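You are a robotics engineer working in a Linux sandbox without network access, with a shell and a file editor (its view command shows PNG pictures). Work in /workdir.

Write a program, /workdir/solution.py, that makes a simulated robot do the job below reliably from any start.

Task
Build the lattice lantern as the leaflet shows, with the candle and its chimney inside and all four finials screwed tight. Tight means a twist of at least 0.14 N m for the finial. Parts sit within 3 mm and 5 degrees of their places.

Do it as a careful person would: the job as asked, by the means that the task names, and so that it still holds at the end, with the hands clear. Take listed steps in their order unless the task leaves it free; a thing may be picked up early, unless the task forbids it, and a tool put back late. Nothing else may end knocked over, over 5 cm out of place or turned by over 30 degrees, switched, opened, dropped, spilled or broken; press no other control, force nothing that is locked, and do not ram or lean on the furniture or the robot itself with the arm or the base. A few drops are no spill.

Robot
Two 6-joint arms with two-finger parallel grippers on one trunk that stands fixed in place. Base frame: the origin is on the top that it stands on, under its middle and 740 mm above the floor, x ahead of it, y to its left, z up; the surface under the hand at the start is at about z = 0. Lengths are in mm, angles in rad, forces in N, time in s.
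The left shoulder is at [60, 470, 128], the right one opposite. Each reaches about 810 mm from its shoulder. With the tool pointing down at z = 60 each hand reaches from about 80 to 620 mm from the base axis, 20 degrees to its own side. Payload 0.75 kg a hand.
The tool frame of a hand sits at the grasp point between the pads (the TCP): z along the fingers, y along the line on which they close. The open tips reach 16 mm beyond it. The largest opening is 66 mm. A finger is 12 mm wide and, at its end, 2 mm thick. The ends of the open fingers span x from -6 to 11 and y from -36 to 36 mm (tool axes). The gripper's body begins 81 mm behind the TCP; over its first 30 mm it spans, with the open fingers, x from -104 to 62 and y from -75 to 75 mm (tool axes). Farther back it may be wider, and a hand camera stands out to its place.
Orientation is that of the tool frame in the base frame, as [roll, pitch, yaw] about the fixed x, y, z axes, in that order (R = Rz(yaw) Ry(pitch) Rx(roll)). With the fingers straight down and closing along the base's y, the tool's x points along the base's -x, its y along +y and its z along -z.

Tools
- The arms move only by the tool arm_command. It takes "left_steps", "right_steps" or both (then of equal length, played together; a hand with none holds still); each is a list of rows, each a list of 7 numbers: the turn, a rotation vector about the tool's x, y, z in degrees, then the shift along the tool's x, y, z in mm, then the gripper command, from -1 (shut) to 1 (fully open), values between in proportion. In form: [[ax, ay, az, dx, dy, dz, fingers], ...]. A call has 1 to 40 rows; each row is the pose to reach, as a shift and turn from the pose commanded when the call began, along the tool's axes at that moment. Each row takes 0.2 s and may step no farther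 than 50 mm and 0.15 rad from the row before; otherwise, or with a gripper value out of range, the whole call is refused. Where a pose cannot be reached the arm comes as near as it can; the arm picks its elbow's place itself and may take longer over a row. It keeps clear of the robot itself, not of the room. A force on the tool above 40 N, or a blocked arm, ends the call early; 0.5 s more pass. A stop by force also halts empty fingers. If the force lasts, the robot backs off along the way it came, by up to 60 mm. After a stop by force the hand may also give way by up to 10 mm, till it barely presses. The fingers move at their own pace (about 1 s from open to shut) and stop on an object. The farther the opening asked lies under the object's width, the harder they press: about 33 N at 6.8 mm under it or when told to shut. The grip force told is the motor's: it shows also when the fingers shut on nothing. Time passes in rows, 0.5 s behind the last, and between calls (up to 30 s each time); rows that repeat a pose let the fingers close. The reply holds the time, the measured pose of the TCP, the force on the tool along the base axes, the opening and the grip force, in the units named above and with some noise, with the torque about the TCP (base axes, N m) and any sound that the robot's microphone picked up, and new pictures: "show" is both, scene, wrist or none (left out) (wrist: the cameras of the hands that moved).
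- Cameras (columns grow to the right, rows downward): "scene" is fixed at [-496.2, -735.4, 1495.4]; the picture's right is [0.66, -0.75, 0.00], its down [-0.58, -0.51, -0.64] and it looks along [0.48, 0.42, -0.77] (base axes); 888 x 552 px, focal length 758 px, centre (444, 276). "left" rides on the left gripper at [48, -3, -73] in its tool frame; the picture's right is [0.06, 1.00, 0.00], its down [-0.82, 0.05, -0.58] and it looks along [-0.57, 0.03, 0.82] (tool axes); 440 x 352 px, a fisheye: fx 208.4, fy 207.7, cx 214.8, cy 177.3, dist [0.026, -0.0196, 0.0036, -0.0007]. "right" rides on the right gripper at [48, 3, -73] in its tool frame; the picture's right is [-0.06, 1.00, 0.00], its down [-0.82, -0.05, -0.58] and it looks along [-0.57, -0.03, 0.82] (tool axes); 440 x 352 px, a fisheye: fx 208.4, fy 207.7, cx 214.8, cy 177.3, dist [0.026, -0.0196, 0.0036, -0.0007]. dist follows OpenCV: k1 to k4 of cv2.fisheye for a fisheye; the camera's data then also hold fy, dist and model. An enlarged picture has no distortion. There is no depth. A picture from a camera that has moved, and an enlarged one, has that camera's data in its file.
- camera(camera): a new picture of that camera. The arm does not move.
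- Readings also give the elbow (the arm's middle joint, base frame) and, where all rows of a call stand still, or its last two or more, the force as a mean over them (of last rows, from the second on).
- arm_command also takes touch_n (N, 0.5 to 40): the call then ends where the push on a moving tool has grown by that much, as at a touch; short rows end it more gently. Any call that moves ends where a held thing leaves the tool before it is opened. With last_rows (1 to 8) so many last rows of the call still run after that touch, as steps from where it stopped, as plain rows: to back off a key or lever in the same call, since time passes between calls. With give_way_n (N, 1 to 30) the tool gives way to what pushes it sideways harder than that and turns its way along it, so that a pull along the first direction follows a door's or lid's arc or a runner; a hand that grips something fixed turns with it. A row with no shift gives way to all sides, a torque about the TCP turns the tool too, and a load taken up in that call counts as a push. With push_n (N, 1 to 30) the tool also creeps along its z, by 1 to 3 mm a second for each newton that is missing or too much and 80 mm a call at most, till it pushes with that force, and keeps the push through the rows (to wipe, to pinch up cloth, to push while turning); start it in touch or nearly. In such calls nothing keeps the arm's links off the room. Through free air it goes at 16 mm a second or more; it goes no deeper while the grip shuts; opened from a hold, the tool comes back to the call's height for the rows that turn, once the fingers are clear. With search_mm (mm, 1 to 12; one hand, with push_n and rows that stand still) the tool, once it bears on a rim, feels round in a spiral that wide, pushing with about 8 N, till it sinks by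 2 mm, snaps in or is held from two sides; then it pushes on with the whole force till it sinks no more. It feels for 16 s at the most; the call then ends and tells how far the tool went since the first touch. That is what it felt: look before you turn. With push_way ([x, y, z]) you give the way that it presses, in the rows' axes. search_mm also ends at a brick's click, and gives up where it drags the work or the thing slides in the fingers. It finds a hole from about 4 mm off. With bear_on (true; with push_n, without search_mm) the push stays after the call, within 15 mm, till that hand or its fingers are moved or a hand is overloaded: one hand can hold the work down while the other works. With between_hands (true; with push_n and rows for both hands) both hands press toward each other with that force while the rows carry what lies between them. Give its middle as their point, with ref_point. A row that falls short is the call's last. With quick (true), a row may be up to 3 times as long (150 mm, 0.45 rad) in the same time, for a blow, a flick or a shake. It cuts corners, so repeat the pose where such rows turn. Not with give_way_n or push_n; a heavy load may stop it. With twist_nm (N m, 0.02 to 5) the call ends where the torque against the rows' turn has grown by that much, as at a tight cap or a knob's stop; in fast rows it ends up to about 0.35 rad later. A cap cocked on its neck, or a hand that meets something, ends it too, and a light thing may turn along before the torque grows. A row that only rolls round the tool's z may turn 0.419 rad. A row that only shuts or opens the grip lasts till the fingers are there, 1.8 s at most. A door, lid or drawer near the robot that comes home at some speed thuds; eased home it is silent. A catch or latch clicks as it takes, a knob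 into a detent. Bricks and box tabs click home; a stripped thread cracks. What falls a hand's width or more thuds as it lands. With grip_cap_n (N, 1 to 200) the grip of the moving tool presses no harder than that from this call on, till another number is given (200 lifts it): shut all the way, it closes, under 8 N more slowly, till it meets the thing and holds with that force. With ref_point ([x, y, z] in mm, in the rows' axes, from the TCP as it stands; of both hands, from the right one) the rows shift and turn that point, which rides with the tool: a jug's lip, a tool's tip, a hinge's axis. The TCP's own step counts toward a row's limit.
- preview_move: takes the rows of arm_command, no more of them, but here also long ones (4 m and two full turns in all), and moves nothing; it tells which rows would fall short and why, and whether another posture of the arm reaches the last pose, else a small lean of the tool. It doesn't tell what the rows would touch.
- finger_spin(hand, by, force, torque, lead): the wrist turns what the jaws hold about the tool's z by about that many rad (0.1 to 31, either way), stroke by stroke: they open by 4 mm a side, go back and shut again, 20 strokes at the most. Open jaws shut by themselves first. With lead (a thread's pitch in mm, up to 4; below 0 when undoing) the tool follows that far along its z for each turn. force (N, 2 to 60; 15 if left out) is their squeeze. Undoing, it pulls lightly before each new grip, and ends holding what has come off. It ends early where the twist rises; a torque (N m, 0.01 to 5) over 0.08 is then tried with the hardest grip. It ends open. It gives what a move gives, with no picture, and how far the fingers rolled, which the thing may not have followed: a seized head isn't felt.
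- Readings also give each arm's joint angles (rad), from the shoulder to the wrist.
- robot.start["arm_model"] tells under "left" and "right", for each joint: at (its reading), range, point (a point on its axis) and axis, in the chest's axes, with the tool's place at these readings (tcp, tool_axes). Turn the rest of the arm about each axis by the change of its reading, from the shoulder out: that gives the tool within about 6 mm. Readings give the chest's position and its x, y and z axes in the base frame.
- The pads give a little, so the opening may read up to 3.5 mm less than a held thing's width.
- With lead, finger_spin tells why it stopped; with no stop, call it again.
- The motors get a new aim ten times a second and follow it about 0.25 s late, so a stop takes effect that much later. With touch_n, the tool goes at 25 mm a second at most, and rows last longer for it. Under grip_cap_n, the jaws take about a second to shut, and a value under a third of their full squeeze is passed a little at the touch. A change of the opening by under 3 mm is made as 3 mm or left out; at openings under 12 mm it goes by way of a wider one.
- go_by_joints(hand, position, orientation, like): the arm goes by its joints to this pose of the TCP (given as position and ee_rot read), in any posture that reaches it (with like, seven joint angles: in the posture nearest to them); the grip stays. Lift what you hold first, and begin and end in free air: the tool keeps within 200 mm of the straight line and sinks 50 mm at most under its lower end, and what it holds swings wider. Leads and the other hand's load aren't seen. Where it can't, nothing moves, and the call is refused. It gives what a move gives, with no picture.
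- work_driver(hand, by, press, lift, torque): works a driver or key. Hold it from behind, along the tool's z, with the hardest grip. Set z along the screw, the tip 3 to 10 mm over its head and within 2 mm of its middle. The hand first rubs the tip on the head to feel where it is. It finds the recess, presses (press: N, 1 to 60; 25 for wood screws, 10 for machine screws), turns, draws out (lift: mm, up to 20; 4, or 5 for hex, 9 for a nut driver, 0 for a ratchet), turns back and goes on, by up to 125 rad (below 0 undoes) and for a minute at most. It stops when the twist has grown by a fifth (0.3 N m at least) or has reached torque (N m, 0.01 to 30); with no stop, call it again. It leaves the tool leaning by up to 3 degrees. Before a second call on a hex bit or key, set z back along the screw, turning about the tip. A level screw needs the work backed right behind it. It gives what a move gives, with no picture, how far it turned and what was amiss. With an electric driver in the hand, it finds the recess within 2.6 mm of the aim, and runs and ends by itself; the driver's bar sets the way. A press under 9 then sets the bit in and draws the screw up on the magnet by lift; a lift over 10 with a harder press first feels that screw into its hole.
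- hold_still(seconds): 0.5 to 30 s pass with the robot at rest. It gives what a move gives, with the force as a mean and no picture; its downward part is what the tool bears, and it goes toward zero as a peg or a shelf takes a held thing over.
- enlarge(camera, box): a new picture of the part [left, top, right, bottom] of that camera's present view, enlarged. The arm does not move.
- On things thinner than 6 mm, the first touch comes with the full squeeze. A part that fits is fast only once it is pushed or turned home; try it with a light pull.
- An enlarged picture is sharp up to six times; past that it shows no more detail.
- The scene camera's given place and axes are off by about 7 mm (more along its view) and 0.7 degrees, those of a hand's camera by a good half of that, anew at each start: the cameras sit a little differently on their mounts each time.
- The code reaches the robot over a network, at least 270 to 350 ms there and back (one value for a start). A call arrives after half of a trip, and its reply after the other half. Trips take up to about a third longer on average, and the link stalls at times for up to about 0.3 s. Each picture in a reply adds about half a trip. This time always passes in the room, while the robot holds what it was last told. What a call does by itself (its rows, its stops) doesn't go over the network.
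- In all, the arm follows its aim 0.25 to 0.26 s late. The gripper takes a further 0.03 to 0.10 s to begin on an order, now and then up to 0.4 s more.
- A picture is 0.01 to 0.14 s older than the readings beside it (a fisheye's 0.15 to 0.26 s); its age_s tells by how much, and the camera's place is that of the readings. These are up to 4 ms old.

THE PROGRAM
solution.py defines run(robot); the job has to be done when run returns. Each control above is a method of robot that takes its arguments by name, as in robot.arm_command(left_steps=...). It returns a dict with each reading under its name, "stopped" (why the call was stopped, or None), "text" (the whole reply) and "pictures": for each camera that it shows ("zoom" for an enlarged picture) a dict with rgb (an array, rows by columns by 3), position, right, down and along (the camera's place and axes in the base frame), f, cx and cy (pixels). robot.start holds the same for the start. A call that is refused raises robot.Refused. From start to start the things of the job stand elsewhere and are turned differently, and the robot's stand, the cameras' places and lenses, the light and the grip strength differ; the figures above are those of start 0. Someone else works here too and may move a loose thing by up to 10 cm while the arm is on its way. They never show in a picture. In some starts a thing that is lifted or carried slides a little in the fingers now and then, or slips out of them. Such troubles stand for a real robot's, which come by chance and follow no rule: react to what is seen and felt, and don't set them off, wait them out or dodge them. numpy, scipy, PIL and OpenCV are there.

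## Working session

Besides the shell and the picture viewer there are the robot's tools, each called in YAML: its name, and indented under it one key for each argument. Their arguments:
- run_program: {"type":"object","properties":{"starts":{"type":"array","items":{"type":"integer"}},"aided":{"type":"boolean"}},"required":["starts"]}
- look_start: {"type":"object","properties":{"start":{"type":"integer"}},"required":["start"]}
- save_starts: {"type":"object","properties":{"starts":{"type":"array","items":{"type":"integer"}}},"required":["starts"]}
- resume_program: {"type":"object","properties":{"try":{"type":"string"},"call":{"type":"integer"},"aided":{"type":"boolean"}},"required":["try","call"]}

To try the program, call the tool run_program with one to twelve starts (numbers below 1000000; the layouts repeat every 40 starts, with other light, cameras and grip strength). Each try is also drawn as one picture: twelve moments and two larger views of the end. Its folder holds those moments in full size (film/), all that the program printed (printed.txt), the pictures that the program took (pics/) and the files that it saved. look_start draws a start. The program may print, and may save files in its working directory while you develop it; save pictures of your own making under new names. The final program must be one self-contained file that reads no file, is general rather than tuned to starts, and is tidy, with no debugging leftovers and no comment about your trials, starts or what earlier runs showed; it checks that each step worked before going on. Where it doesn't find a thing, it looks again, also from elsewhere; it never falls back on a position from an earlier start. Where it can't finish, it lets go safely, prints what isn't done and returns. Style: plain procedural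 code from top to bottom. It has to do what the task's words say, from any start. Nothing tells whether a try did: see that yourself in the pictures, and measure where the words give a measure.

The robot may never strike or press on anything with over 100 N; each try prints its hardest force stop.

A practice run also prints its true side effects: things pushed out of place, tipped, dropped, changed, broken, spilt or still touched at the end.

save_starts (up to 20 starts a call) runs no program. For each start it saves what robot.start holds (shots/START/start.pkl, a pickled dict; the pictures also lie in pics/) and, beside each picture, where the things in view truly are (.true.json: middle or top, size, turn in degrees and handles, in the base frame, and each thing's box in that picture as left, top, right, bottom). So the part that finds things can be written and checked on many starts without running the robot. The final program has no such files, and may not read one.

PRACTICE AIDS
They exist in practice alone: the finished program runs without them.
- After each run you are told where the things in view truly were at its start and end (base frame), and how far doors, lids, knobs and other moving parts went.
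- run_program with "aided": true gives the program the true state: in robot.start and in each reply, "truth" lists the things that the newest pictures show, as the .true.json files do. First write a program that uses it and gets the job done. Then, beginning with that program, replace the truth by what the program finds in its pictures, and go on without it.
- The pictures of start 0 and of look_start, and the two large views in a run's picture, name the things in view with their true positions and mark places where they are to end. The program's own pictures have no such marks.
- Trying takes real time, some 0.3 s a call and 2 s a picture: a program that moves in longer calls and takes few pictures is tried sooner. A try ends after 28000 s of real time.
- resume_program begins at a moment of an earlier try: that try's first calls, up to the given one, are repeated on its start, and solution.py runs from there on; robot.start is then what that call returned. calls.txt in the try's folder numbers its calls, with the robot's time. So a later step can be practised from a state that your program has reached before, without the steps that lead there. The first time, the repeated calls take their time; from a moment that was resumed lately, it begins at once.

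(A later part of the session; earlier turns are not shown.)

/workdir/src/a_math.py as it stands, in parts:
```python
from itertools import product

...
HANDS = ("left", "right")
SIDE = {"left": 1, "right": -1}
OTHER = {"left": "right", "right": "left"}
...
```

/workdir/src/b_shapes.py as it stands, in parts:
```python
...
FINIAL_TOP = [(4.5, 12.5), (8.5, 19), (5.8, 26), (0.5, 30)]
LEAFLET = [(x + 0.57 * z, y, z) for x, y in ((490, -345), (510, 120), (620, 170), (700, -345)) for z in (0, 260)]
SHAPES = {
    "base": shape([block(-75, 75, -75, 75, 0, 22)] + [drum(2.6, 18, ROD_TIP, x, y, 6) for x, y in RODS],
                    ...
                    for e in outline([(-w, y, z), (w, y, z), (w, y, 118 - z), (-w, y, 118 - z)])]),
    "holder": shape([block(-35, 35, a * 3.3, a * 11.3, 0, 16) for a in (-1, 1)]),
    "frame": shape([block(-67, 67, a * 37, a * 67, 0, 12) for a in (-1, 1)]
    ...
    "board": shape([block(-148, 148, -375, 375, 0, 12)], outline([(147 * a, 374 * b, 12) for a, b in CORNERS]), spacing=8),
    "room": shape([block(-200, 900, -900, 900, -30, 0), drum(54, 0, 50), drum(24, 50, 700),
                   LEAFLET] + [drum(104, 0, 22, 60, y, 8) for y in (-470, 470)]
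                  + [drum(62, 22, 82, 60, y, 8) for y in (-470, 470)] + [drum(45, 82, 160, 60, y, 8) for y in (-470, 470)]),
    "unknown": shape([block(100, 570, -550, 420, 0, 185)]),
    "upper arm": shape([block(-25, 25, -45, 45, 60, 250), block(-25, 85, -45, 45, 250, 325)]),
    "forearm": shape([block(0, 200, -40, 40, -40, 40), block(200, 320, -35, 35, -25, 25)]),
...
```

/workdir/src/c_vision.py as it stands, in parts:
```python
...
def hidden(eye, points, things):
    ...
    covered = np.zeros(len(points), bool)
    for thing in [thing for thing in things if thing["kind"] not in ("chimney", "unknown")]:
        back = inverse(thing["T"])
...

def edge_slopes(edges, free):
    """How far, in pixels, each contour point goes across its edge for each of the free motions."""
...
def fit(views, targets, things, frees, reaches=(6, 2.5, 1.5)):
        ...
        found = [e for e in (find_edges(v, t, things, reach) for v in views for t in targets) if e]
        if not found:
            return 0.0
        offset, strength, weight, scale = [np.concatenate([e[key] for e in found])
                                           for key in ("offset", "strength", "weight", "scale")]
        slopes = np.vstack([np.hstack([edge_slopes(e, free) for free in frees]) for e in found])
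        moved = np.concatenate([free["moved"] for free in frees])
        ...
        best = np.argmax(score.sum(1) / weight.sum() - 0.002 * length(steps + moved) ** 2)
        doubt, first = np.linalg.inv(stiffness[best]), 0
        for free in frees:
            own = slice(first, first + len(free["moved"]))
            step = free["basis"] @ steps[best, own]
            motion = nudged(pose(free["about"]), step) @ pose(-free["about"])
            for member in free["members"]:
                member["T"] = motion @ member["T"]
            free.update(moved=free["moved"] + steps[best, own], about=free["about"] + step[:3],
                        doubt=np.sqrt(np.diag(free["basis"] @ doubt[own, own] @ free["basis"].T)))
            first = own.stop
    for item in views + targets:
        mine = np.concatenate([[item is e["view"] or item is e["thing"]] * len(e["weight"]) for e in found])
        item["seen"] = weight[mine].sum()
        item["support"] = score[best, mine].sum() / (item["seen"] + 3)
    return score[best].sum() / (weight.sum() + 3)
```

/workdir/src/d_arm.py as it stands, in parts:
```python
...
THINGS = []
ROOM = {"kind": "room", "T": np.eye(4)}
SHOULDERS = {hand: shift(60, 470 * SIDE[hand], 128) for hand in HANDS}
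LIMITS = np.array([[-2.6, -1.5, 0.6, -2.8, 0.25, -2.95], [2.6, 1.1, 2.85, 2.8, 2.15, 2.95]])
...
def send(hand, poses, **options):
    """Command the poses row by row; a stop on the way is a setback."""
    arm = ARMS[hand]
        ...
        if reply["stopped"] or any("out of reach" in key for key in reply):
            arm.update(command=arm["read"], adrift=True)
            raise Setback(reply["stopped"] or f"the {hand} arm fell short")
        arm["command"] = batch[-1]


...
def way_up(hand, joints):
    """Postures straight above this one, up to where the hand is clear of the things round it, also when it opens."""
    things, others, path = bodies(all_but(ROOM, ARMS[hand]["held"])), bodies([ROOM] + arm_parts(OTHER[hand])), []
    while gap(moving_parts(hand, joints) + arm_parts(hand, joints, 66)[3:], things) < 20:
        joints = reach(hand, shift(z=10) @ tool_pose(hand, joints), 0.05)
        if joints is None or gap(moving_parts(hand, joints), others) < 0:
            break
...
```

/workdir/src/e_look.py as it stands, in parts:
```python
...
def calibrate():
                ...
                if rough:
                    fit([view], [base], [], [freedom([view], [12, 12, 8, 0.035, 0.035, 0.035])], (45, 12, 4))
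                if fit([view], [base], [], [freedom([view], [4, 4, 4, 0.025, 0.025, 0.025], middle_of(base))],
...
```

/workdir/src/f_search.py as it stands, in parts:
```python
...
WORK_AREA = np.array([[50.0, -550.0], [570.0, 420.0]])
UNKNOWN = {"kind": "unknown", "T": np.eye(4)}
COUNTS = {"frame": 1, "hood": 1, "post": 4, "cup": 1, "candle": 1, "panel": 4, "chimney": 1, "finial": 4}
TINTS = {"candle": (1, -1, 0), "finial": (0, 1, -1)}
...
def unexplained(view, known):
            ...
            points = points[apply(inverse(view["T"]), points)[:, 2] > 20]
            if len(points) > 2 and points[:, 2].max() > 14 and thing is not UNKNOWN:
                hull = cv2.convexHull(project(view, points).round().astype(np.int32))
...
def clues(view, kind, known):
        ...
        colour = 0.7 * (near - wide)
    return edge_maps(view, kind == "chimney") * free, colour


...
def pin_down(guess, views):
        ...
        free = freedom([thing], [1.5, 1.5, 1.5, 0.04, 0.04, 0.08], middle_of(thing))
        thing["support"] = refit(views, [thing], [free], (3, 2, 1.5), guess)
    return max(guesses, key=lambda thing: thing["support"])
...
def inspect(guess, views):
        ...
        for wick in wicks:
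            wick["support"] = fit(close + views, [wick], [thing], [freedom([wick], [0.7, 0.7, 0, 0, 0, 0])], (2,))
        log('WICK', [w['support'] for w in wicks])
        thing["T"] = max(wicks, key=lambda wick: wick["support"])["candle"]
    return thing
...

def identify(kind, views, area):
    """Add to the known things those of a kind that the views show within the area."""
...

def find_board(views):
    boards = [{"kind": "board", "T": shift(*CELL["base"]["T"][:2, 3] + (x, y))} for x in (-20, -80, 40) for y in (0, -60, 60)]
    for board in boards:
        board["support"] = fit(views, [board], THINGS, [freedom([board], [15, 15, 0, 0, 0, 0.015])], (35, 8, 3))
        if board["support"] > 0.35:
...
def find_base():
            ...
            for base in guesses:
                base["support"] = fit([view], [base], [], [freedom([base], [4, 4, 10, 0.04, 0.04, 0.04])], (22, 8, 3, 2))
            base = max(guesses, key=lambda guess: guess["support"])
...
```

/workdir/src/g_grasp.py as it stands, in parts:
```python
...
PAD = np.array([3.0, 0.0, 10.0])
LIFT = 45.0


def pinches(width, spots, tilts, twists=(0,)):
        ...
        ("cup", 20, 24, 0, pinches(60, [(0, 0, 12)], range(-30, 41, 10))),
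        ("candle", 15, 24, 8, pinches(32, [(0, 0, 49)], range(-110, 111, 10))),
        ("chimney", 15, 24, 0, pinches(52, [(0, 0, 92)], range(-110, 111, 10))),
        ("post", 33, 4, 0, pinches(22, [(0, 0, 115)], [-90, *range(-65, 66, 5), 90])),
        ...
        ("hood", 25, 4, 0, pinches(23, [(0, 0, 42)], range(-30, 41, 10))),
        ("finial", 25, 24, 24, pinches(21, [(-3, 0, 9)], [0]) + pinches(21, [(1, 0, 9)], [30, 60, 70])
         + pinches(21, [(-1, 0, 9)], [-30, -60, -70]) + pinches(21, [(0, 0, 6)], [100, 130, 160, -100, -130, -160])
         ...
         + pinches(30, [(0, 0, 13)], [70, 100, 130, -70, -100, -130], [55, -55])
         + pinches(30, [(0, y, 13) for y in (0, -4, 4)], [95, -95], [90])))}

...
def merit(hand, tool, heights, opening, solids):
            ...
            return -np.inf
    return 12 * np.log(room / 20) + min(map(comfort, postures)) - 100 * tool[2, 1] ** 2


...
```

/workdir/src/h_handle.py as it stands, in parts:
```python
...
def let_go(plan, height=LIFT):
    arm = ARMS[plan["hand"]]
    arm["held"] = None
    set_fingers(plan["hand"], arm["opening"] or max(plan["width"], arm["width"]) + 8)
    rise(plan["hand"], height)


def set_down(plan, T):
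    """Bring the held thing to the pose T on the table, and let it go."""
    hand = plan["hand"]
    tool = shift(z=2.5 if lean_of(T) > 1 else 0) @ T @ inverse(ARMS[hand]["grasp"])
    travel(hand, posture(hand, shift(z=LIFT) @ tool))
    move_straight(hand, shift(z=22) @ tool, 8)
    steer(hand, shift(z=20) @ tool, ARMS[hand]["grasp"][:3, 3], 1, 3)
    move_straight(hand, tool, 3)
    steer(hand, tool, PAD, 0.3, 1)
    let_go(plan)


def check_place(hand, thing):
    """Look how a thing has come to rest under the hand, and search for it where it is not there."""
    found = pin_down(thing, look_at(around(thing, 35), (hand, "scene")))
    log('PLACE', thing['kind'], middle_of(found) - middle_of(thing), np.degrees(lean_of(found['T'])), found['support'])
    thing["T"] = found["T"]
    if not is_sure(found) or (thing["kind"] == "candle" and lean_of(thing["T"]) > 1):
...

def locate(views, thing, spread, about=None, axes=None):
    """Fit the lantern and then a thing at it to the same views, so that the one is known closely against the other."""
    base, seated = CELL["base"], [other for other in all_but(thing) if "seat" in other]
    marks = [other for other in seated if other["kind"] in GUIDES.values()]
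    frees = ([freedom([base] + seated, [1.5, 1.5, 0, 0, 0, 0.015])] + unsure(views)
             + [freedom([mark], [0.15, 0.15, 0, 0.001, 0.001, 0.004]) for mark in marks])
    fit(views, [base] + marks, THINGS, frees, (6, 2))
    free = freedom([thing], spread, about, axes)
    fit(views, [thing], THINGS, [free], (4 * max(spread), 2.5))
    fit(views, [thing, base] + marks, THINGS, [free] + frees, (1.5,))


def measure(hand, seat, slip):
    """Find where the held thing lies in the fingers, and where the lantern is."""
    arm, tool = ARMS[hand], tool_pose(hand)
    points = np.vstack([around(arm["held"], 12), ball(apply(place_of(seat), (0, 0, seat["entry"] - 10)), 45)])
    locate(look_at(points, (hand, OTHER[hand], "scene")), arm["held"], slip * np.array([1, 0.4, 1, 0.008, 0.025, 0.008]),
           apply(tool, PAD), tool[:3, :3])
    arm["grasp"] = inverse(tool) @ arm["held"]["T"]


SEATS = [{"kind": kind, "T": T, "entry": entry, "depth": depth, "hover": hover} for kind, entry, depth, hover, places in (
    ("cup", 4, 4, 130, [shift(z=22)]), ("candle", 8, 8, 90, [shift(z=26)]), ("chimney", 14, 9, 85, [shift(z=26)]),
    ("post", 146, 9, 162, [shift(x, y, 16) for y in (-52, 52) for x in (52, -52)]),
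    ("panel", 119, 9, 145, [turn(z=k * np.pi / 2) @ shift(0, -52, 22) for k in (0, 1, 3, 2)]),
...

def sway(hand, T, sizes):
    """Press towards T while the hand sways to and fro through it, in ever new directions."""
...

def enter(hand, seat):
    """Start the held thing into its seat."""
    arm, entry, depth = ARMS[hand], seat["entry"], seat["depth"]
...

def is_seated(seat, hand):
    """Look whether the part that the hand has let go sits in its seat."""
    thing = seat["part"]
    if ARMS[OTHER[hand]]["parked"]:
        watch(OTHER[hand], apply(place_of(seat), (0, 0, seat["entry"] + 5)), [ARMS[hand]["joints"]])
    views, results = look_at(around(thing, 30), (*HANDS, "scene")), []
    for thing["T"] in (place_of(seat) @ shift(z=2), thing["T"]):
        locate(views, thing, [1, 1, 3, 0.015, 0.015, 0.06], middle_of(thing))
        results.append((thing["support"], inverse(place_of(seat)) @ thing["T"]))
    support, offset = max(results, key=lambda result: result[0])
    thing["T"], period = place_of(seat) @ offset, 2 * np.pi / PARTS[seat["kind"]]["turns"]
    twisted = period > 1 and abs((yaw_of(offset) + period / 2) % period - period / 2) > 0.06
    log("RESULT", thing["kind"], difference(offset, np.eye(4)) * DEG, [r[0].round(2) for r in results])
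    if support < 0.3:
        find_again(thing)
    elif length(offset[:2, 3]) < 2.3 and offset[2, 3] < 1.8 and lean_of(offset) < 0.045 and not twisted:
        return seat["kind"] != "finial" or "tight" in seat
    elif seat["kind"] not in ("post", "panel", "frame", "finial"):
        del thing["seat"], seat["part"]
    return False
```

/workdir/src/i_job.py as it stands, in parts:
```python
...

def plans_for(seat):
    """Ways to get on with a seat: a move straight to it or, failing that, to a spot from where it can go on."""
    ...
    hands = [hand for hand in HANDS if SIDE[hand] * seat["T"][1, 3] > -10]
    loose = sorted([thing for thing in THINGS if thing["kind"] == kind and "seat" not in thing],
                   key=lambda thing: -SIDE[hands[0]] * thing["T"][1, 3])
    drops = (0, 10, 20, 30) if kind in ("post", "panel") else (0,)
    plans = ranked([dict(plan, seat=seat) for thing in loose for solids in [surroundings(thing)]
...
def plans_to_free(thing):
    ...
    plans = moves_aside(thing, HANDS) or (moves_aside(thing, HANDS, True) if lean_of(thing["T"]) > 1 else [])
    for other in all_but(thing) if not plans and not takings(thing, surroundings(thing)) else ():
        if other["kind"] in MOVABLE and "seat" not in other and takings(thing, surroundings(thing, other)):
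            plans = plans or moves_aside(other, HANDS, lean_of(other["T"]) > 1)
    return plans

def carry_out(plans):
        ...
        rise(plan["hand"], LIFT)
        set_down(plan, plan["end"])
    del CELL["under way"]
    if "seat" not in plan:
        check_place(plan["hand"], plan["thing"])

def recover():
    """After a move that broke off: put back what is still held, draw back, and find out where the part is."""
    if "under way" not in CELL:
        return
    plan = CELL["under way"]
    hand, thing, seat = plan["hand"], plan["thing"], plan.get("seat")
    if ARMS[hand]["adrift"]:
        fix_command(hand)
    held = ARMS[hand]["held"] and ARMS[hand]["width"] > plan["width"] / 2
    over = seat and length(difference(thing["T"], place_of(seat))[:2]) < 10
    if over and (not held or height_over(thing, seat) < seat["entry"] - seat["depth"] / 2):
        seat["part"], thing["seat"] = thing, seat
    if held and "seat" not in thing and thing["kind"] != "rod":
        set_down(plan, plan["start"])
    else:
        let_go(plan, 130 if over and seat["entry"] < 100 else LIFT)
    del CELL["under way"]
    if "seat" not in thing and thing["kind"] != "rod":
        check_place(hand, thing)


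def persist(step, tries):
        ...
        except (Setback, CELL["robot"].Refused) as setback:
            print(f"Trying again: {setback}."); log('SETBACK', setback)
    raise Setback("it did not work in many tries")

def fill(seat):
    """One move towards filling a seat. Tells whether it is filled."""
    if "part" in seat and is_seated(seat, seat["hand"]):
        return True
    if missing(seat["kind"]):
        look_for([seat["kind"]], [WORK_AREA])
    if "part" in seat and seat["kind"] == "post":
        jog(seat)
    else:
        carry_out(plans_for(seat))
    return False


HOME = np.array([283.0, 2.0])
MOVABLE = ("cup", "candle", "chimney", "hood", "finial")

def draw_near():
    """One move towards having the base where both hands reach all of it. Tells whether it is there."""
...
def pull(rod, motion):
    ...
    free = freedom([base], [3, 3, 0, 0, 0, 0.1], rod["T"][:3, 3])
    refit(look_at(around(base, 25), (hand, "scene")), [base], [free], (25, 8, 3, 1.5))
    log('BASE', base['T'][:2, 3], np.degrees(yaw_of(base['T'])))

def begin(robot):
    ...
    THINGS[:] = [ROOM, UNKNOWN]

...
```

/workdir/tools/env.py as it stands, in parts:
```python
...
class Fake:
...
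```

```bash
cd /workdir && cp -r src /workdir/src_025
cat > /tmp/e.py <<'E'
exec(open('/workdir/tools/sub.py').read())
# ---- shapes
sub('b','''LEAFLET = [(x + 0.57 * z, y, z) for x, y in ((490, -345), (510, 120), (620, 170), (700, -345)) for z in (0, 260)]
''','''LEAFLET = [(0, -210, 0), (0, 210, 0), (148.5, 210, 257), (148.5, -210, 257)]
''')
sub('b','''    "holder": shape(''','''    "peg": shape([drum(2.8, 0, 40, sides=6)]),
    "holder": shape(''')
sub('b','''    "room": shape([block(-200, 900, -900, 900, -30, 0), drum(54, 0, 50), drum(24, 50, 700),
                   LEAFLET] + [drum(104, 0, 22, 60, y, 8) for y in (-470, 470)]
                  + [drum(62, 22, 82, 60, y, 8) for y in (-470, 470)] + [drum(45, 82, 160, 60, y, 8) for y in (-470, 470)]),
    "unknown": shape([block(100, 570, -550, 420, 0, 185)]),
''','''    "leaflet": shape([LEAFLET + [(148.5, -210, 0), (148.5, 210, 0)]], outline(LEAFLET), spacing=6),
    "room": shape([block(-200, 900, -900, 900, -30, 0), drum(54, 0, 50), drum(24, 50, 700)]
                  + [drum(*tier, 60, y, 8) for y in (-470, 470) for tier in ((104, 0, 22), (62, 22, 82), (45, 82, 160))]),
    "margin": shape([drum(36, 50, 700)] + [drum(100, 60, 170, 60, y) for y in (-470, 470)]),
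    "unknown": shape([block(100, 570, -550, 420, 0, 185),
                      block(490, 700, -345, 170, 0, 0) + block(640, 850, -345, 170, 260, 260)]),
''')
# ---- vision
sub('c','''not in ("chimney", "unknown")]''','''not in ("chimney", "margin", "unknown")]''')
sub('c','''        if not found:
            return 0.0
''','''        if not found:
            for item in views + targets:
                item["support"] = 0.0
            return 0.0
''')
sub('c','''            step = free["basis"] @ steps[best, own]
            motion = nudged(pose(free["about"]), step) @ pose(-free["about"])
            for member in free["members"]:
                member["T"] = motion @ member["T"]
            free.update(moved=free["moved"] + steps[best, own], about=free["about"] + step[:3],
                        doubt=np.sqrt(np.diag(free["basis"] @ doubt[own, own] @ free["basis"].T)))
            first = own.stop
''','''            step = free["basis"] @ own
            displace(free["members"], free["about"], step)
            free.update(moved=free["moved"] + own, about=free["about"] + step[:3])
''')
sub('c','''        doubt, first = np.linalg.inv(stiffness[best]), 0
        for free in frees:
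            own = slice(first, first + len(free["moved"]))
''','''        for free, own in zip(frees, np.split(steps[best], np.cumsum([len(free["moved"]) for free in frees]))):
''')
sub('c','''def edge_slopes(''','''def displace(members, about, step):
    for member in members:
        member["T"] = nudged(pose(about), step) @ pose(-about) @ member["T"]


def edge_slopes(''')
sub('c','''        item["seen"] = weight[mine].sum()
        item["support"] = score[best, mine].sum() / (item["seen"] + 3)
    return score[best].sum() / (weight.sum() + 3)
''','''        item["support"] = score[best, mine].sum() / (weight[mine].sum() + 3)
    return score[best].sum() / (weight.sum() + 3)


''')
# ---- arm
sub('d','''ROOM = {"kind": "room", "T": np.eye(4)}
''','''ROOM, MARGIN, UNKNOWN = [{"kind": kind, "T": np.eye(4)} for kind in ("room", "margin", "unknown")]
''')
sub('d','''    """Command the poses row by row; a stop on the way is a setback."""''','''    """Command the poses row by row. A stop on the way is a setback, and resets the commands of both arms."""''')
sub('d','''            arm.update(command=arm["read"], adrift=True)
            raise Setback(reply["stopped"] or f"the {hand} arm fell short")
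        arm["command"] = batch[-1]
''','''            for either in ARMS.values():
                either.update(command=either["read"], adrift=True)
            raise Setback(reply["stopped"] or f"the {hand} arm fell short")
        arm["command"] = batch[-1]
        if arm["held"] and arm["width"] < 1.5:
            raise Setback(f"the {arm['held']['kind']} has slipped out of the fingers")


def relax(hand):
    """Take the push off the arm, so that it stays where it is when the fingers open."""
    joints = ARMS[hand]["joints"]
    send(hand, [SHOULDERS[hand] @ links(joints + friction(joints).mean(0))[2]])
''')
sub('d','''    things, others, path = bodies(all_but(ROOM, ARMS[hand]["held"])), bodies([ROOM] + arm_parts(OTHER[hand])), []
''','''    things, path = bodies(all_but(ROOM, MARGIN, ARMS[hand]["held"])), []
    others = bodies([ROOM, MARGIN] + arm_parts(OTHER[hand]))
''')
sub('d','''        if joints is None or gap(moving_parts(hand, joints), others) < 0:''','''        if joints is None or gap(arm_parts(hand, joints)[1:], others) < 0:''')
# ---- search
sub('f','''UNKNOWN = {"kind": "unknown", "T": np.eye(4)}
''','')
sub('f','''TINTS =''','''RACKS = {"post": ("peg", 55), "panel": ("holder", 45)}
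TINTS =''')
sub('f','''and thing is not UNKNOWN:''','''and thing["kind"] not in ("margin", "unknown"):''')
sub('f','''    return edge_maps(view, kind == "chimney") * free, colour
''','''    edges = edge_maps(view, kind == "chimney")
    edges *= free
    return edges, colour
''')
sub('f','''        log('WICK', [w['support'] for w in wicks])
''','')
sub('f','''            wick["support"] = fit(close''','''            fit(close''')
sub('f','''        thing["support"] = refit(views, [thing], [free], (3, 2, 1.5), guess)''','''        refit(views, [thing], [free], (3, 2, 1.5), guess)''')
sub('f','''def pin_down(''','''def cast_about(views, targets, members, spread, about, axes=None):
    """Fit things that have moved farther than expected, from many poses round the believed one."""
    believed, basis, results = [member["T"] for member in members], freedom(members, spread, about, axes)["basis"], []
    random = np.random.default_rng(CELL["calls"])
    for count in range(30):
        step = basis @ random.normal(size=basis.shape[1]) * min(1, count / 5)
        displace(members, about, step)
        free = freedom(members, np.divide(spread, 2.5), about + step[:3], axes)
        results.append((refit(views, targets, [free], (12, 4, 1.5)), [member["T"] for member in members]))
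        for member, T in zip(members, believed):
            member["T"] = T
    support, poses = max(results, key=lambda result: result[0])
    for member, T in zip(members, poses):
        member.update(T=T, support=support)


def pin_down(''')
subdef('f','identify','''
def find_rack(kind, views):
    """Posts and panels stand in rows of four: take the run of places, through the clearest part, that fits best."""
    stand, pitch = RACKS[kind]
    guesses = search(kind, views, THINGS, patches(WORK_AREA, 100), resting_turns(kind)[:RESTS[kind][0][2]], 4)
    clearest = max([pin_down(guess, views) for guess in distinct(guesses, 3, 22)], key=lambda thing: thing["support"])
    row = [{"kind": kind, "T": pose(k * pitch * CELL["board"]["T"][:3, 1]) @ clearest["T"]} for k in range(-3, 4)]
    supports = [refit(views, [thing], [freedom([thing], [1, 1, 1, 0.01, 0.01, 0.03], middle_of(thing))], (4, 2, 1.5))
                for thing in row]
    first = np.convolve(supports, np.ones(4), "valid").argmax()
    for thing in filter(is_sure, row[first:first + 4]):
        THINGS.extend([thing, {"kind": stand, "T": thing["T"]}])


def identify(kind, views, area):
    """Add to the known things those of a kind that the views show within the area."""
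    guesses = search(kind, views, THINGS, patches(area, 100), resting_turns(kind), 4)
    for guess in distinct(guesses, missing(kind) + 3, 22):
        if not missing(kind) or guess["score"] < (0.22 if kind in TINTS else 0.1):
            break
        thing = pin_down(guess, views)
        if thing["support"] > 0.28 and has_room(thing):
            if thing["support"] < 0.5 or lean_of(thing["T"]) > 1 or kind == "finial":
                thing = inspect(thing, views)
            if is_sure(thing) and has_room(thing):
                THINGS.append(thing)
''')
subdef('f','find_board','''
def find_fixture(kind, views, xs, ys):
    """Find the board or the leaflet by its outline, from guesses at these distances from the base."""
    guesses = [{"kind": kind, "T": shift(*CELL["base"]["T"][:2, 3] + (x, y)), "support": 0} for x in xs for y in ys]
    for guess in guesses:
        if fit(views, [guess], THINGS, [freedom([guess], [18, 18, 0, 0, 0, 0.04])], (38, 10, 3)) > 0.4:
            break
    CELL[kind] = max(guesses, key=lambda guess: guess["support"])
    THINGS.append(CELL[kind])
''')
sub('f','''                base["support"] = fit([view]''','''                fit([view]''')
sub('f','''                find_board(views)
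            for kind in filter(missing, kinds):
                identify(kind, views, area)
''','''                find_fixture("board", views, (-20, -80, 40), (0, -60, 60))
                find_fixture("leaflet", views, (205, 170, 240), (-115, -70, -160))
            for kind in kinds:
                if kind in RACKS and missing(kind) == 4:
                    find_rack(kind, views)
                if missing(kind):
                    identify(kind, views, area)
''')
# ---- grasps
sub('g','''LIFT = 45.0
''','''LIFT = 45.0
FAILED = []
''')
sub('g','''("candle", 15,''','''("candle", 25,''')
sub('g','''("chimney", 15,''','''("chimney", 22,''')
sub('g','''("finial", 25,''','''("finial", 33,''')
sub('g','''[95, -95], [90])))}''','''[95, -95], [90, 72, -72])))}''')
sub('g','''    return 12 * np.log(room / 20) + min(map(comfort, postures)) - 100 * tool[2, 1] ** 2
''','''    failures = sum(length(difference(tool, T) * (1, 1, 1, 60, 60, 60)) < 25 for T in FAILED)
    return 12 * np.log(room / 20) + min(map(comfort, postures)) - 100 * tool[2, 1] ** 2 - 6 * failures
''')
# ---- handling
sub('h','''    arm["held"] = None
    set_fingers(plan["hand"], arm["opening"]''','''    arm["held"] = None
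    relax(plan["hand"])
    set_fingers(plan["hand"], arm["opening"]''')
subdef('h','set_down','''
def set_down(plan, T):
    """Bring the held thing to the pose T on the table or in its rack, and let it go."""
    hand, over = plan["hand"], LIFT if plan["thing"]["kind"] == "post" else 22
    tool = shift(z=2.5 if lean_of(T) > 1 else 0) @ T @ inverse(ARMS[hand]["grasp"])
    travel(hand, posture(hand, shift(z=LIFT) @ tool))
    for _ in range(6):
        move_straight(hand, shift(z=over) @ tool, 8)
        steer(hand, shift(z=over - 2) @ tool, ARMS[hand]["grasp"][:3, 3], 1, 3)
        move_straight(hand, tool, 3)
        if miss(hand, tool, PAD)[2] > -10:
            break
    steer(hand, tool, PAD, 0.3, 1)
    let_go(plan)
''')
sub('h','''    log('PLACE', thing['kind'], middle_of(found) - middle_of(thing), np.degrees(lean_of(found['T'])), found['support'])
''','')
subdef('h','locate','''
def locate(views, thing, spread, about=None, axes=None):
    """Fit the lantern and then a thing at it to the same views, so that the one is known closely against the other."""
    base = CELL["base"]
    lantern = [base] + [other for other in all_but(thing) if "seat" in other]
    marks = [base] + [other for other in lantern if other["kind"] in GUIDES.values()]
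    if refit(views, marks, [freedom(lantern, [1.5, 1.5, 0, 0, 0, 0.015])], (6,)) < 0.3:
        cast_about(look_at(around(base, 60), CAMERAS), marks, lantern, [15, 15, 0, 0, 0, 0.12], base["T"][:3, 3])
    frees = ([freedom(lantern, [1, 1, 0, 0, 0, 0.01])] + unsure(views)
             + [freedom([mark], [0.15, 0.15, 0, 0.001, 0.001, 0.004]) for mark in marks[1:]])
    fit(views, marks, THINGS, frees, (2.5,))
    free = freedom([thing], spread, about, axes)
    fit(views, [thing], THINGS, [free], (4 * max(spread), 2.5))
    fit(views, [thing] + marks, THINGS, [free] + frees, (1.5,))
''')
subdef('h','measure','''
def measure(hand, seat, slip):
    """Find where the held thing lies in the fingers, and where the lantern is."""
    thing, tool = ARMS[hand]["held"], tool_pose(hand)
    views = look_at(np.vstack([around(thing, 12), ball(apply(place_of(seat), (0, 0, seat["entry"] - 10)), 45)]), CAMERAS)
    locate(views, thing, slip * np.array([1, 0.4, 1, 0.008, 0.025, 0.008]), apply(tool, PAD), tool[:3, :3])
    if not is_sure(thing):
        cast_about(views, [thing], [thing], [4, 1, 4, 0.03, 0.25, 0.03], apply(tool, PAD), tool[:3, :3])
    if thing["support"] < 0.3:
        raise Setback(f"the {thing['kind']} is not to be made out in the fingers")
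    ARMS[hand]["grasp"] = inverse(tool) @ thing["T"]
''')
sub('a','''SIDE = {''','''CAMERAS = ("left", "right", "scene")
SIDE = {''')
sub('h','''def sway(''','''def has_entered(thing, seat):
    return (height_over(thing, seat) < seat["entry"] - seat["depth"] / 2 and lean_of(thing["T"]) < 0.09
            and length(difference(thing["T"], place_of(seat))[:2]) < 6)


def sway(''')
subdef('h','enter','''
def enter(hand, seat, drop):
    """Start the held thing into its seat, and look whether it has gone in or has only moved in the fingers."""
    arm, thing, entry, depth = ARMS[hand], ARMS[hand]["held"], seat["entry"], seat["depth"]
    for _ in range(8):
        if gap(arm_parts(hand, posture(hand, tool_over(hand, seat, drop)))[2:], surroundings(thing)[0]) < -3:
            raise Setback(f"the {thing['kind']} has moved too far in the fingers")
        move_straight(hand, tool_over(hand, seat, entry + 7), 8)
        measure(hand, seat, 1)
        foot = arm["grasp"][:3, 3]
        steer(hand, tool_over(hand, seat, entry + 3), foot, 0.6)
        for height in (entry, entry - 2, entry - 4, entry - depth, entry - depth):
            if height_over(thing, seat) > max(height, entry - 0.75 * depth):
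                servo(hand, tool_over(hand, seat, max(height, height_over(thing, seat) - 4)), foot, 0.8)
        for size in (2, 3):
            if not has_entered(thing, seat):
                goal = tool_over(hand, seat, entry - 6)
                sway(hand, shift(*0.5 * miss(hand, goal, foot)[:2]) @ goal, np.array([size, size, 0, 0, 0, 0.01]))
        measure(hand, seat, 2)
        if has_entered(thing, seat):
            return
        move_straight(hand, shift(z=entry + 14 - height_over(thing, seat)) @ tool_pose(hand), 8)
    raise Setback(f"the {seat['kind']} does not go in")
''')
subdef('h','screw','''
def is_tight(hand):
    """Roll the wrist on by one stroke. Tells whether the finial stops it, and then stands well over the twist asked for."""
    try:
        roll(hand, 2.75, 0.14, twist_nm=0.2)
    except Setback:
        for _ in range(6):
            send(hand, [ARMS[hand]["command"] @ turn(z=angle) for angle in (0.01, 0.02, 0.02)])
            if ARMS[hand]["twist"] > 0.24:
                return True
    return False


def screw(plan):
    """Turn a finial down stroke by stroke, and centre the hand on it anew for each one."""
    hand, seat, finial = plan["hand"], plan["seat"], plan["thing"]
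    ARMS[hand]["held"] = None
    relax(hand)
    park(OTHER[hand])
    for stroke in range(12):
        seat["tight"] = is_tight(hand)
        if seat["tight"]:
            return
        set_fingers(hand, 34)
        if ARMS[hand]["adrift"]:
            fix_command(hand)
        if tool_pose(hand)[2, 3] < place_of(seat)[2, 3] + 17.5:
            rise(hand, 8)
        roll(hand, -2.8, 0.4)
        finial["T"] = place_of(seat) @ shift(z=max(0, 4 - 0.7 * stroke))
        locate(look_at(ball(finial["T"][:3, 3], 60), (hand, "scene")), finial, [0.3, 0.3, 1.5, 0, 0, 0])
        upright = turn(z=np.arctan2(*tool_pose(hand)[1::-1, 0])) @ turn(x=np.pi)
        steer(hand, pose(apply(place_of(seat), (0, 0, 20.5))) @ upright, (0, 0, 12), 0.6, 4)
        squeeze(plan)
    raise Setback("the finial does not get tight")
''')
sub('h','''        enter(hand, seat)
''','''        enter(hand, seat, plan["drop"])
''')
subdef('h','is_seated','''
def is_seated(seat, hand):
    """Look whether the part that the hand has let go sits in its seat."""
    thing = seat["part"]
    if ARMS[OTHER[hand]]["parked"]:
        watch(OTHER[hand], apply(place_of(seat), (0, 0, seat["entry"] + 5)), [ARMS[hand]["joints"]])
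    views, results = look_at(around(thing, 30), CAMERAS), []
    for T in (place_of(seat) @ shift(z=2), thing["T"]):
        thing["T"] = T
        locate(views, thing, [1, 1, 3, 0.015, 0.015, 0.06], middle_of(thing))
        results.append((thing["support"], inverse(place_of(seat)) @ thing["T"]))
    support, offset = max(results, key=lambda result: result[0])
    thing.update(T=place_of(seat) @ offset, support=support)
    if not is_sure(thing):
        cast_about(views, [thing], [thing], [5, 5, 5, 0.15, 0.15, 0.1], middle_of(thing))
    offset, period = inverse(place_of(seat)) @ thing["T"], 2 * np.pi / PARTS[seat["kind"]]["turns"]
    twisted = period > 1 and abs((yaw_of(offset) + period / 2) % period - period / 2) > 0.06
    if thing["support"] < 0.3:
        find_again(thing)
    elif length(offset[:2, 3]) < 2.3 and offset[2, 3] < 1.8 and lean_of(offset) < 0.045 and not twisted:
        return seat.get("tight", seat["kind"] != "finial")
    elif seat["kind"] not in ("post", "panel", "frame", "finial") or not has_entered(thing, seat):
        del thing["seat"], seat["part"]
    return False
''')
# ---- job
import re
p='/workdir/src/i_job.py'; s=open(p).read()
s=re.sub(r'\n *log\(.*','',s).replace("; log('SETBACK', setback)",""); open(p,'w').write(s)
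sub('i','''    THINGS[:] = [ROOM, UNKNOWN]''','''    THINGS[:] = [ROOM, MARGIN, UNKNOWN]''')
sub('i','''    if any(missing(kind) for kind in COUNTS if kind != "finial"):
        return False
    THINGS.extend([{"kind": "holder", "T": thing["T"]} for thing in THINGS if thing["kind"] == "panel"])
    return True
''','''    return not any(missing(kind) for kind in COUNTS if kind != "finial")
''')
E
python3 /tmp/e.py; grep -n "log(\|DEG\|doubt\"\|\"seen\"" src/*.py
```

```text
src/f_search.py:53:        tint = np.log(smooth(view["rgb"]) + 12) @ np.float32(TINTS[kind])
src/g_grasp.py:52:    return 12 * np.log(room / 20) + min(map(comfort, postures)) - 100 * tool[2, 1] ** 2 - 6 * failures
```

```bash
cd /workdir && cat > /tmp/e.py <<'E'
exec(open('/workdir/tools/sub.py').read())
sub('h','def is_tight(hand)','def tighten(hand)'); sub('h','is_tight(hand)','tighten(hand)')
subdef('g','surroundings','''
def solids_of(things):
    """The solids of the things: with the table and the board, and without."""
    return bodies(things), bodies([thing for thing in things if thing["kind"] not in ("room", "board")])


def surroundings(*left_out):
    return solids_of(all_but(*left_out))
''')
sub('i','''def plans_for(seat):''','''def loose_things(*kinds):
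    return [thing for thing in THINGS if thing["kind"] in kinds and "seat" not in thing]


def plans_for(seat):''')
sub('i','''    loose = sorted([thing for thing in THINGS if thing["kind"] == kind and "seat" not in thing],
                   key=lambda thing: -SIDE[hands[0]] * thing["T"][1, 3])
''','''    loose = sorted(loose_things(kind), key=lambda thing: -SIDE[hands[0]] * thing["T"][1, 3])
''')
sub('i','''    for other in all_but(thing) if not plans and not takings(thing, surroundings(thing)) else ():
        if other["kind"] in MOVABLE and "seat" not in other and takings(thing, surroundings(thing, other)):
            plans = plans or moves_aside(other, HANDS, lean_of(other["T"]) > 1)
''','''    for other in loose_things(*MOVABLE) if not plans and not takings(thing, surroundings(thing)) else ():
        if not plans and takings(thing, surroundings(thing, other)):
            plans = moves_aside(other, HANDS, lean_of(other["T"]) > 1)
''')
subdef('i','recover','''
def recover():
    """After a move that broke off: put back what is still held, draw back, and find out where the part is."""
    if "under way" not in CELL:
        return
    plan = CELL["under way"]
    hand, thing, seat = plan["hand"], plan["thing"], plan.get("seat")
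    if ARMS[hand]["adrift"]:
        fix_command(hand)
    held = ARMS[hand]["held"] and ARMS[hand]["width"] > plan["width"] / 2 and thing["kind"] != "rod"
    FAILED.append(plan["end" if held else "start"] @ plan["grip"])
    over = seat and length(difference(thing["T"], place_of(seat))[:2]) < 10
    if over and (not held or has_entered(thing, seat)):
        seat["part"], thing["seat"] = thing, seat
    if held and "seat" not in thing:
        set_down(plan, plan["start"])
    del CELL["under way"]
    let_go(plan, 130 if "seat" in thing and seat["T"][2, 3] + seat["entry"] < 100 else LIFT)
    if "seat" not in thing and thing["kind"] != "rod":
        check_place(hand, thing)
''')
sub('h','''    steer(hand, tool, PAD, 0.3, 1)
    let_go(plan)
''','''    steer(hand, tool, PAD, 0.3, 1)
''')
sub('h','''in its rack, and let it go."""''','''in its rack."""''')
sub('i','''        set_down(plan, plan["end"])
''','''        set_down(plan, plan["end"])
        let_go(plan)
''')
subdef('i','fill','''
def fill(seat):
    """One move towards filling a seat. Tells whether it is filled."""
    if "part" in seat and is_seated(seat, seat["hand"]):
        return True
    if "part" in seat and seat["kind"] == "post":
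        jog(seat)
    elif plans := plans_for(seat):
        carry_out(plans)
    else:
        THINGS[:] = all_but(*loose_things(seat["kind"]))
        look_for([seat["kind"]], [WORK_AREA])
    return False
''')
subdef('i','draw_near','''
def in_the_way(thing):
    """Whether a thing lies where the lantern is to stand, or could not be taken beside it."""
    built = {"kind": "lantern" if thing["kind"] in ("finial", "hood") else "base", "T": shift(*HOME, 12)}
    fixtures = [other for other in THINGS if other["kind"] not in RESTS]
    return gap([thing], bodies([built])) < 12 or not takings(thing, solids_of(fixtures + [built]))


def pull_towards(goal):
    """Pull the base by one of its rods, where that brings it nearer to the goal and square. Tells whether it did."""
    base, finials = CELL["base"], loose_things("finial")
    solids, pulls = surroundings(base, *finials)[1], [(base["T"], None)]
    for (x, y), angle in product(RODS, np.radians([0, -22, 22, -45, 45])):
        way = apply(turn(z=angle), unit((x, y, 0)))
        for distance in range(5, 35 if angle else 100, 5):
            T = base["T"] @ pose((x, y, 0) + distance * way) @ turn(z=distance * np.sin(angle) / 225) @ shift(-x, -y)
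            if gap([dict(base, T=T)], solids) < min(7, gap([base], solids)):
                break
            pulls.append((T, shift(x, y)))

    def cost(T, corner):
        crowding = sum(max(0, 95 - np.abs(apply(inverse(T), middle_of(finial))).max()) for finial in finials)
        return length(T[:2, 3] - goal) ** 2 / 30 + 500 * yaw_of(T) ** 2 + crowding ** 2 / 14 + 2.5 * (corner is not None)

    T, corner = min(pulls, key=lambda option: cost(*option))
    if corner is not None:
        pull({"kind": "rod", "T": base["T"] @ corner}, shift(*((T - base["T"]) @ corner)[:2, 3]))
    return corner is not None


def draw_near():
    """One move towards having the base where both hands reach all of it. Tells whether it is there."""
    base, blockers = CELL["base"], [thing for thing in loose_things(*MOVABLE) if in_the_way(thing)]
    for thing in blockers:
        if plans := plans_to_free(thing):
            carry_out(plans)
            return False
    for thing in blockers:
        thing["waits"] = thing.get("waits", 0) + 1
        if thing["waits"] < 4 and takings(thing, surroundings(thing, base)):
            pull_towards(base["T"][:2, 3] + 45 * unit((base["T"] - thing["T"])[:2, 3]))
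            return False
    return not pull_towards(HOME)
''')
sub('i','''    refit(look_at(around(base, 25), (hand, "scene")), [base], [free], (25, 8, 3, 1.5))
''','''    views = look_at(around(base, 25), (hand, "scene"))
    if refit(views, [base], [free], (25, 8, 3, 1.5)) < 0.4:
        cast_about(views, [base], [base], [15, 15, 0, 0, 0, 0.12], base["T"][:3, 3])
''')
s=open('/workdir/src/i_job.py').read().rstrip('\n')+'''


def withdraw():
    park_both()
    return True


def release(hand):
    """The last resort: lower what the hand holds onto whatever is under it, and open the fingers."""
    thing = ARMS[hand]["held"]
    with suppress(Setback, CELL["robot"].Refused):
        while thing and gap(moving_parts(hand), surroundings(thing)[0]) > 4:
            move_straight(hand, shift(z=-gap(moving_parts(hand), surroundings(thing)[0])) @ tool_pose(hand), 4)
    ARMS[hand]["held"] = None
    with suppress(Setback, CELL["robot"].Refused):
        set_fingers(hand, 66)


def run(robot):
    begin(robot)
    steps = [("finding the base", get_bearings, 3), ("finding the parts", take_stock, 3),
             ("drawing the base near", draw_near, 20)]
    steps += [(seat["kind"], partial(fill, seat), 12) for seat in SEATS]
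    try:
        while steps:
            persist(*steps[0][1:])
            del steps[0]
        print("The lantern is built and its finials are tight.")
    except Setback as setback:
        print(f"Giving up: {setback}. Not done: {', '.join(step[0] for step in steps)}.")
    try:
        persist(withdraw, 4)
    except Setback:
        print("The hands could not be taken back to their rest.")
        for hand in HANDS:
            release(hand)
'''
open('/workdir/src/i_job.py','w').write(s)
sub('a','from itertools','from contextlib import suppress\nfrom functools import partial\nfrom itertools')
E
python3 /tmp/e.py; python3 --version
cat > tools/hooks.py <<'E'
# ---- development hooks (never in the final program)
import pickle, time, traceback, os, resource
np.set_printoptions(suppress=True, linewidth=220, precision=2)
DEG = np.array([1, 1, 1, 57.3, 57.3, 57.3]); CAP = 4000
def log(*a):
    with open('dev.txt', 'a') as f: print(CELL.get('calls'), *a, file=f)
def dump(name, obj):
    with open(name, 'ab') as f: pickle.dump(obj, f)
def state(): return ({k: v for k, v in CELL.items() if k != 'robot'} | {'lenses': {c: dict(l, rgb=np.broadcast_to(np.uint8(0), l['rgb'].shape[:2] + (0,))) for c, l in CELL['lenses'].items()}}, ARMS, THINGS)
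def checkpoint(tag):
    log('CHECKPOINT', tag, 'cpu', round(time.process_time()), 'clock', CELL['reply']['clock'], 'MB', resource.getrusage(0).ru_maxrss // 1024); dump('states.pkl', (CELL['calls'], tag, state()))
def slim(v): return {k: x for k, x in v.items() if k not in ('rgb', 'seat', 'maps')}
def wrap(g):
    f = globals()[g.__name__]
    return lambda *a, **k: g(f, *a, **k)
ZOOMS = []; QUIET = []
@wrap
def snap(f, camera, points):
    vs = f(camera, points)
    for v in vs:
        v['call'] = CELL['calls']; v['zoom'] = len(ZOOMS); ZOOMS.append(0); dump('views.pkl', slim(v))
        dump('jpg%d.pkl' % (v['zoom'] // 100), cv2.imencode('.jpg', v['rgb'], [cv2.IMWRITE_JPEG_QUALITY, 93, cv2.IMWRITE_JPEG_SAMPLING_FACTOR, 0x111111])[1].tobytes())
    return vs
@wrap
def fit(f, views, targets, things, frees, reaches=(6, 2.5, 1.5)):
    before = [t['T'] for t in targets]; vb = [v['T'] for v in views]
    s = f(views, targets, things, frees, reaches)
    if not QUIET and (reaches[-1] < 2 or targets[0]['kind'] in ('board', 'leaflet', 'wick')):
        log(' fit', ' '.join('%s %.2f' % (t['kind'], t.get('support', 0)) for t in targets[:2]), '|', ' '.join('%s%s %.2f' % (v.get('camera', '?')[0], v.get('call'), v.get('support', 0)) for v in views[:3]), '|',
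            *[np.round(x['basis'] @ x['moved'] * DEG, 1) for x in frees[:2]])
        dump('fits.pkl', dict(call=CELL['calls'], views=[slim(v) for v in views], targets=[slim(t) for t in targets], things=[slim(t) for t in things], before=before, vb=vb))
    return s
@wrap
def take_readings(f, reply):
    r = f(reply); CELL['reply'] = {k: v for k, v in reply.items() if k not in ('pictures', 'arm_model')}
    dump('reads.pkl', dict(CELL['reply'], call=CELL['calls']))
    if reply['stopped']: log('STOPPED', reply['stopped'])
    if reply.get('sound'): log('SOUND', reply['sound'])
    if reply['clock'] > CAP: raise KeyboardInterrupt('dev time cap')
    return r
@wrap
def adjust(f, s):
    m = f(s); CELL['misfits'] = (len(m), len(s)); return m
@wrap
def servo(f, hand, T, point, *a):
    f(hand, T, point, *a); log('  servo', np.round(miss(hand, T, point)[:3], 1), 'z %.1f' % apply(tool_pose(hand), point)[2])
@wrap
def set_fingers(f, hand, *a):
    f(hand, *a); log('  fingers', hand, np.round(a, 1), ARMS[hand]['width'], CELL['reply'][hand + '_grasp_force'], 'z %.1f' % tool_pose(hand)[2, 3])
@wrap
def send(f, h, poses, **k):
    J = lambda T: joints_for(inverse(SHOULDERS[h]) @ T)
    q0, c0 = ARMS[h]['joints'], J(ARMS[h]['command'])
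    f(h, poses, **k)
    if poses: dump('moves.pkl', dict(call=CELL['calls'], hand=h, q0=q0, c0=c0, rows=[J(T) for T in poses[-4:]], n=len(poses), q1=ARMS[h]['joints'], held=ARMS[h]['held'] and ARMS[h]['held']['kind']))
@wrap
def pin_down(f, guess, views):
    QUIET.append(1); t = f(guess, views); QUIET.pop()
    vs = [v for v in views if inside(v, project(v, middle_of(t)), -20)]
    dump('pins.pkl', dict(call=CELL['calls'], views=[slim(v) for v in vs], targets=[slim(t)], things=[slim(x) for x in THINGS]))
    log('PIN', t['kind'], middle_of(t).round(), 'by', (middle_of(t) - middle_of(guess)).round(), 'lean %d sc %.2f s %.2f' % (np.degrees(lean_of(t['T'])), guess.get('score', 0), t['support']))
    return t
@wrap
def cast_about(f, views, targets, members, *a):
    T = members[0]['T']; s = targets[0].get('support', 0); QUIET.append(1); f(views, targets, members, *a); QUIET.pop()
    log('CAST', targets[0]['kind'], '%.2f -> %.2f' % (s, targets[0]['support']), np.round(difference(members[0]['T'], T) * DEG, 1))
    dump('fits.pkl', dict(call=CELL['calls'], views=[slim(v) for v in views], targets=[slim(t) for t in targets], things=[slim(t) for t in THINGS]))
@wrap
def survey(f, area):
    CELL['surveys'] = CELL.get('surveys', 0) + (area is WORK_AREA)
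    if CELL['surveys'] > 4: raise KeyboardInterrupt('dev survey cap')
    vs = f(area); dump('surveys.pkl', dict(call=CELL['calls'], area=area, views=[slim(v) for v in vs], things=[slim(x) for x in THINGS])); log('SURVEY', np.round(area).ravel()); return vs
def _wrap(name):
    f = globals()[name]
    def g(hand, T, *a, **k):
        r = f(hand, T, *a, **k); point = ARMS[hand]['grasp'][:3, 3] if ARMS[hand]['held'] else PAD
        log('  ' + name[:5], '->', np.round(miss(hand, T, point) * DEG, 1), 'z %.1f' % apply(tool_pose(hand), point)[2], 'lead', np.round(lead_of(hand) * 1000).astype(int), 'Fz %d' % CELL['reply'][hand + '_ft_force'][2])
        return r
    globals()[name] = g
_wrap('sway'); _wrap('move_straight')
@wrap
def carry_out(f, plans):
    plan = plans[0]
    log("PLAN", plan["thing"]["kind"], plan["hand"], 'tilt', plan["tilt"], 'w', plan['width'], 'drop', plan["drop"], 'merit %.0f' % plan["merit"], plan['start'][:3, 3].round(), 'lean %d' % np.degrees(lean_of(plan['start'])), 'seat' if 'seat' in plan else plan['end'][:3, 3].round())
    f(plans)
@wrap
def is_seated(f, seat, hand):
    t = seat['part']; ok = f(seat, hand); log('RESULT', t['kind'], ok, np.round(difference(inverse(place_of(seat)) @ t['T'], np.eye(4)) * DEG, 1), '%.2f' % t['support']); return ok
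@wrap
def pull(f, *a):
    f(*a); log('BASE', CELL['base']['T'][:2, 3].round(), '%.1f %.2f' % (np.degrees(yaw_of(CELL['base']['T'])), CELL['base']['support']))
@wrap
def jog(f, *a):
    log('JOG'); f(*a)
@wrap
def tighten(f, hand):
    n = CELL['calls']; r = f(hand); log('  twist', r, CELL['calls'] - n, '%.2f j %.2f' % (ARMS[hand]['twist'], ARMS[hand]['joints'][5]), 'base', CELL['base']['T'][:2, 3].round(1), '%.1f' % np.degrees(yaw_of(CELL['base']['T']))); return r
class Setback(Exception):
    def __init__(s, text):
        super().__init__(text)
        if 'torque' not in text: log('SETBACK', text); dump('states.pkl', (CELL['calls'], 'setback', state()))
@wrap
def persist(f, step, tries):
    f(step, tries); checkpoint(getattr(step, '__name__', 'seat%d' % sum('part' in s for s in SEATS)))
@wrap
def run(f, robot):
    try: f(robot)
    except BaseException: log(traceback.format_exc()); print(traceback.format_exc()[-200:]); checkpoint('end')
E
python3 - <<'E'
exec(open('/workdir/tools/sub.py').read())
p='/workdir/tools/env.py'
sub(p,'''    c=loadpic(zooms(run)[v['zoom']]); return {**make_view(c,v['T']),**v}
''','''    f=rundir(run)+'/jpg%d.pkl'%(v['zoom']//100)
    if f not in JPG: JPG.clear(); JPG[f]=loads(f)
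    return dict(v,maps={},rgb=cv2.imdecode(np.frombuffer(JPG[f][v['zoom']%100],np.uint8),1))
JPG={}
def relink():
    for t in THINGS:
        if 'seat' in t:
            k = min(range(len(SEATS)), key=lambda k: 1000 * (SEATS[k]['kind'] != t['kind']) + length(difference(SEATS[k]['T'], t['seat']['T'])[:2])); SEATS[k] = t['seat']
''')
sub(p,"{'unknown': UNKNOWN, 'room': ROOM}","{'unknown': UNKNOWN, 'room': ROOM, 'margin': MARGIN}")
p='/workdir/tools/plan_test.py'
sub(p,"THINGS[1:]=[CELL['base'],CELL['board']]","THINGS[:]=[ROOM,MARGIN,CELL['base'],CELL['board'],{'kind':'leaflet','T':shift(p[0]+140,p[1]-265,0)}]")
sub(p,"if g['kind']=='panel': THINGS.append({'kind':'holder','T':g['T']})","if g['kind'] in RACKS: THINGS.append({'kind':RACKS[g['kind']][0],'T':g['T']})")
sub(p,"for _ in range(14):","for _ in range(20):")
E
(python3 tools/plan_test.py "range(0,40,2)" > /tmp/pt0.txt 2>&1 &) ; timeout 570 python3 tools/plan_test.py "range(1,40,2)" > /tmp/pt1.txt 2>&1; cat /tmp/pt0.txt /tmp/pt1.txt
```

```text
Python 3.13.15
0 26s P P P [283   3] can(-17,70,0) _l100 _l100 >l60 >l70 >r60 >l60
2 25s _r100 >l70 P P [283   0] can(-30,-70,0) _l-100 >l-70 _r100 >r60 >r70
4 38s >l-70 P!!!!!!!!! P P _l130 P P [283   2] can(-24,70,0) >l-70 >l60 >l-70
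6 21s >r60 P P [283   0] _r130 >r60 >r70
8 27s P P P P [283   0] >l60 _l100 >l60 _r130 >r70 _l-100 >l60
10 22s >r60 P P P [283   3] can(-24,70,0) >l70 >l70 >l60
12 23s cup>r10 P P [283   0] can(-33,70,0) _l100 >r60 >r60 _r100 >r70
14 29s >r60 _l130 P P P [285   4] >l60 >r-30 >r60 >r-70
16 21s P P [283   0] _l100 >l60 >l-70 >r70 >r70
18 18s P P P [283   3] cup(-42,0,0) >l-70 >r-60 _l100 >l60
20 26s can>r20 >l-60 P P [283   0] >l70 >r70 _l100 >l60
22 29s chi>l10 P P [283   0] can(-17,70,0) >l60 _l-130 >r60 _r130 _r100 >r60 >r70
24 33s can>r20 >r70 P P [283   0] >l70 _r100 >r60 _r100 >r70
26 27s _r130 P P [283  10] >l70 _r-100 >r60 >r60 >r60
28 19s P P [283   0] can(-31,-70,0) >l60 >l-70 _r100 >r70 _r100 >r60
30 32s P P [283   0] _l100 _l-100 >l70 _l-130 >l60 _r-100 >r60 >r60
32 19s P P [280   1] pan(-37,-70,20) >l70 >l70 >r70 >l-70
34 30s _l130 P P P [285   4] _l100 >l60 >l60 _l70 >l60 >l60
1 17s P P [283  12] can(-17,70,0) chi(-21,30,0) >l70 _l100 >l-70 >r70 >r-60
3 22s _r100 P P [283   0] >r60 >r60 >r60 >r70
5 30s can>r10 >r-70 P P P [285   4] >l60 _r130 >r70 >r60
7 17s P [283   2] >l-70 >l-70 >r70 _l100 >l-60
9 28s P P [283   0] _l100 _l100 >l60 >l60 >r60 _l-130 >l60
11 26s P _l-130 P [286  -1] >l60 _l100 >l60 >r70 >r-70
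13 22s _r100 P P [283  10] can(-18,70,0) >l60 >r60 >r60 >r60
15 17s P P [283   0] can(-18,70,0) _l130 >l70 >l70 >r60 >l60
17 22s P P [283   0] _l100 >l60 >l70 >l60 >l60
19 25s can>r20 >l60 P P [283   0] >l60 >l60
21 20s _r100 P P [283   0] can(-18,70,0) >l-70 _l100 >r60 >r70 >r70
23 29s >r70 P P [283   0] _l100 >l60 _r100 >r70 >r70
25 25s >r-60 P P [283   0] can_r100 can(-18,70,0) chi(-24,30,0) >l60 _r130 >r60 >r60
27 30s _r100 P P P [283   3] _r130 >r-70 >r60 >r60 >r60
29 26s _r100 P P P [285   4] chi(-13,30,0) >l70 >r60 >r60 >r60
31 26s _l70 P P P [285   4] >l60 >l30 _r-95 >r70 >r30
33 34s _r100 >r60 P P [283   0] _l100 >l60 _r130 >r60 >r60
35 25s >r0 P P P [285   4] can_r110 can(-18,70,0) _l100 >l60 >r0 >r60 >r-70
37 20s P P [280   1] pan(-37,-70,20) _r100 >r0 >r60 >r60 >r60
39 19s >l60 P P [283   0] >r60 >r60
```

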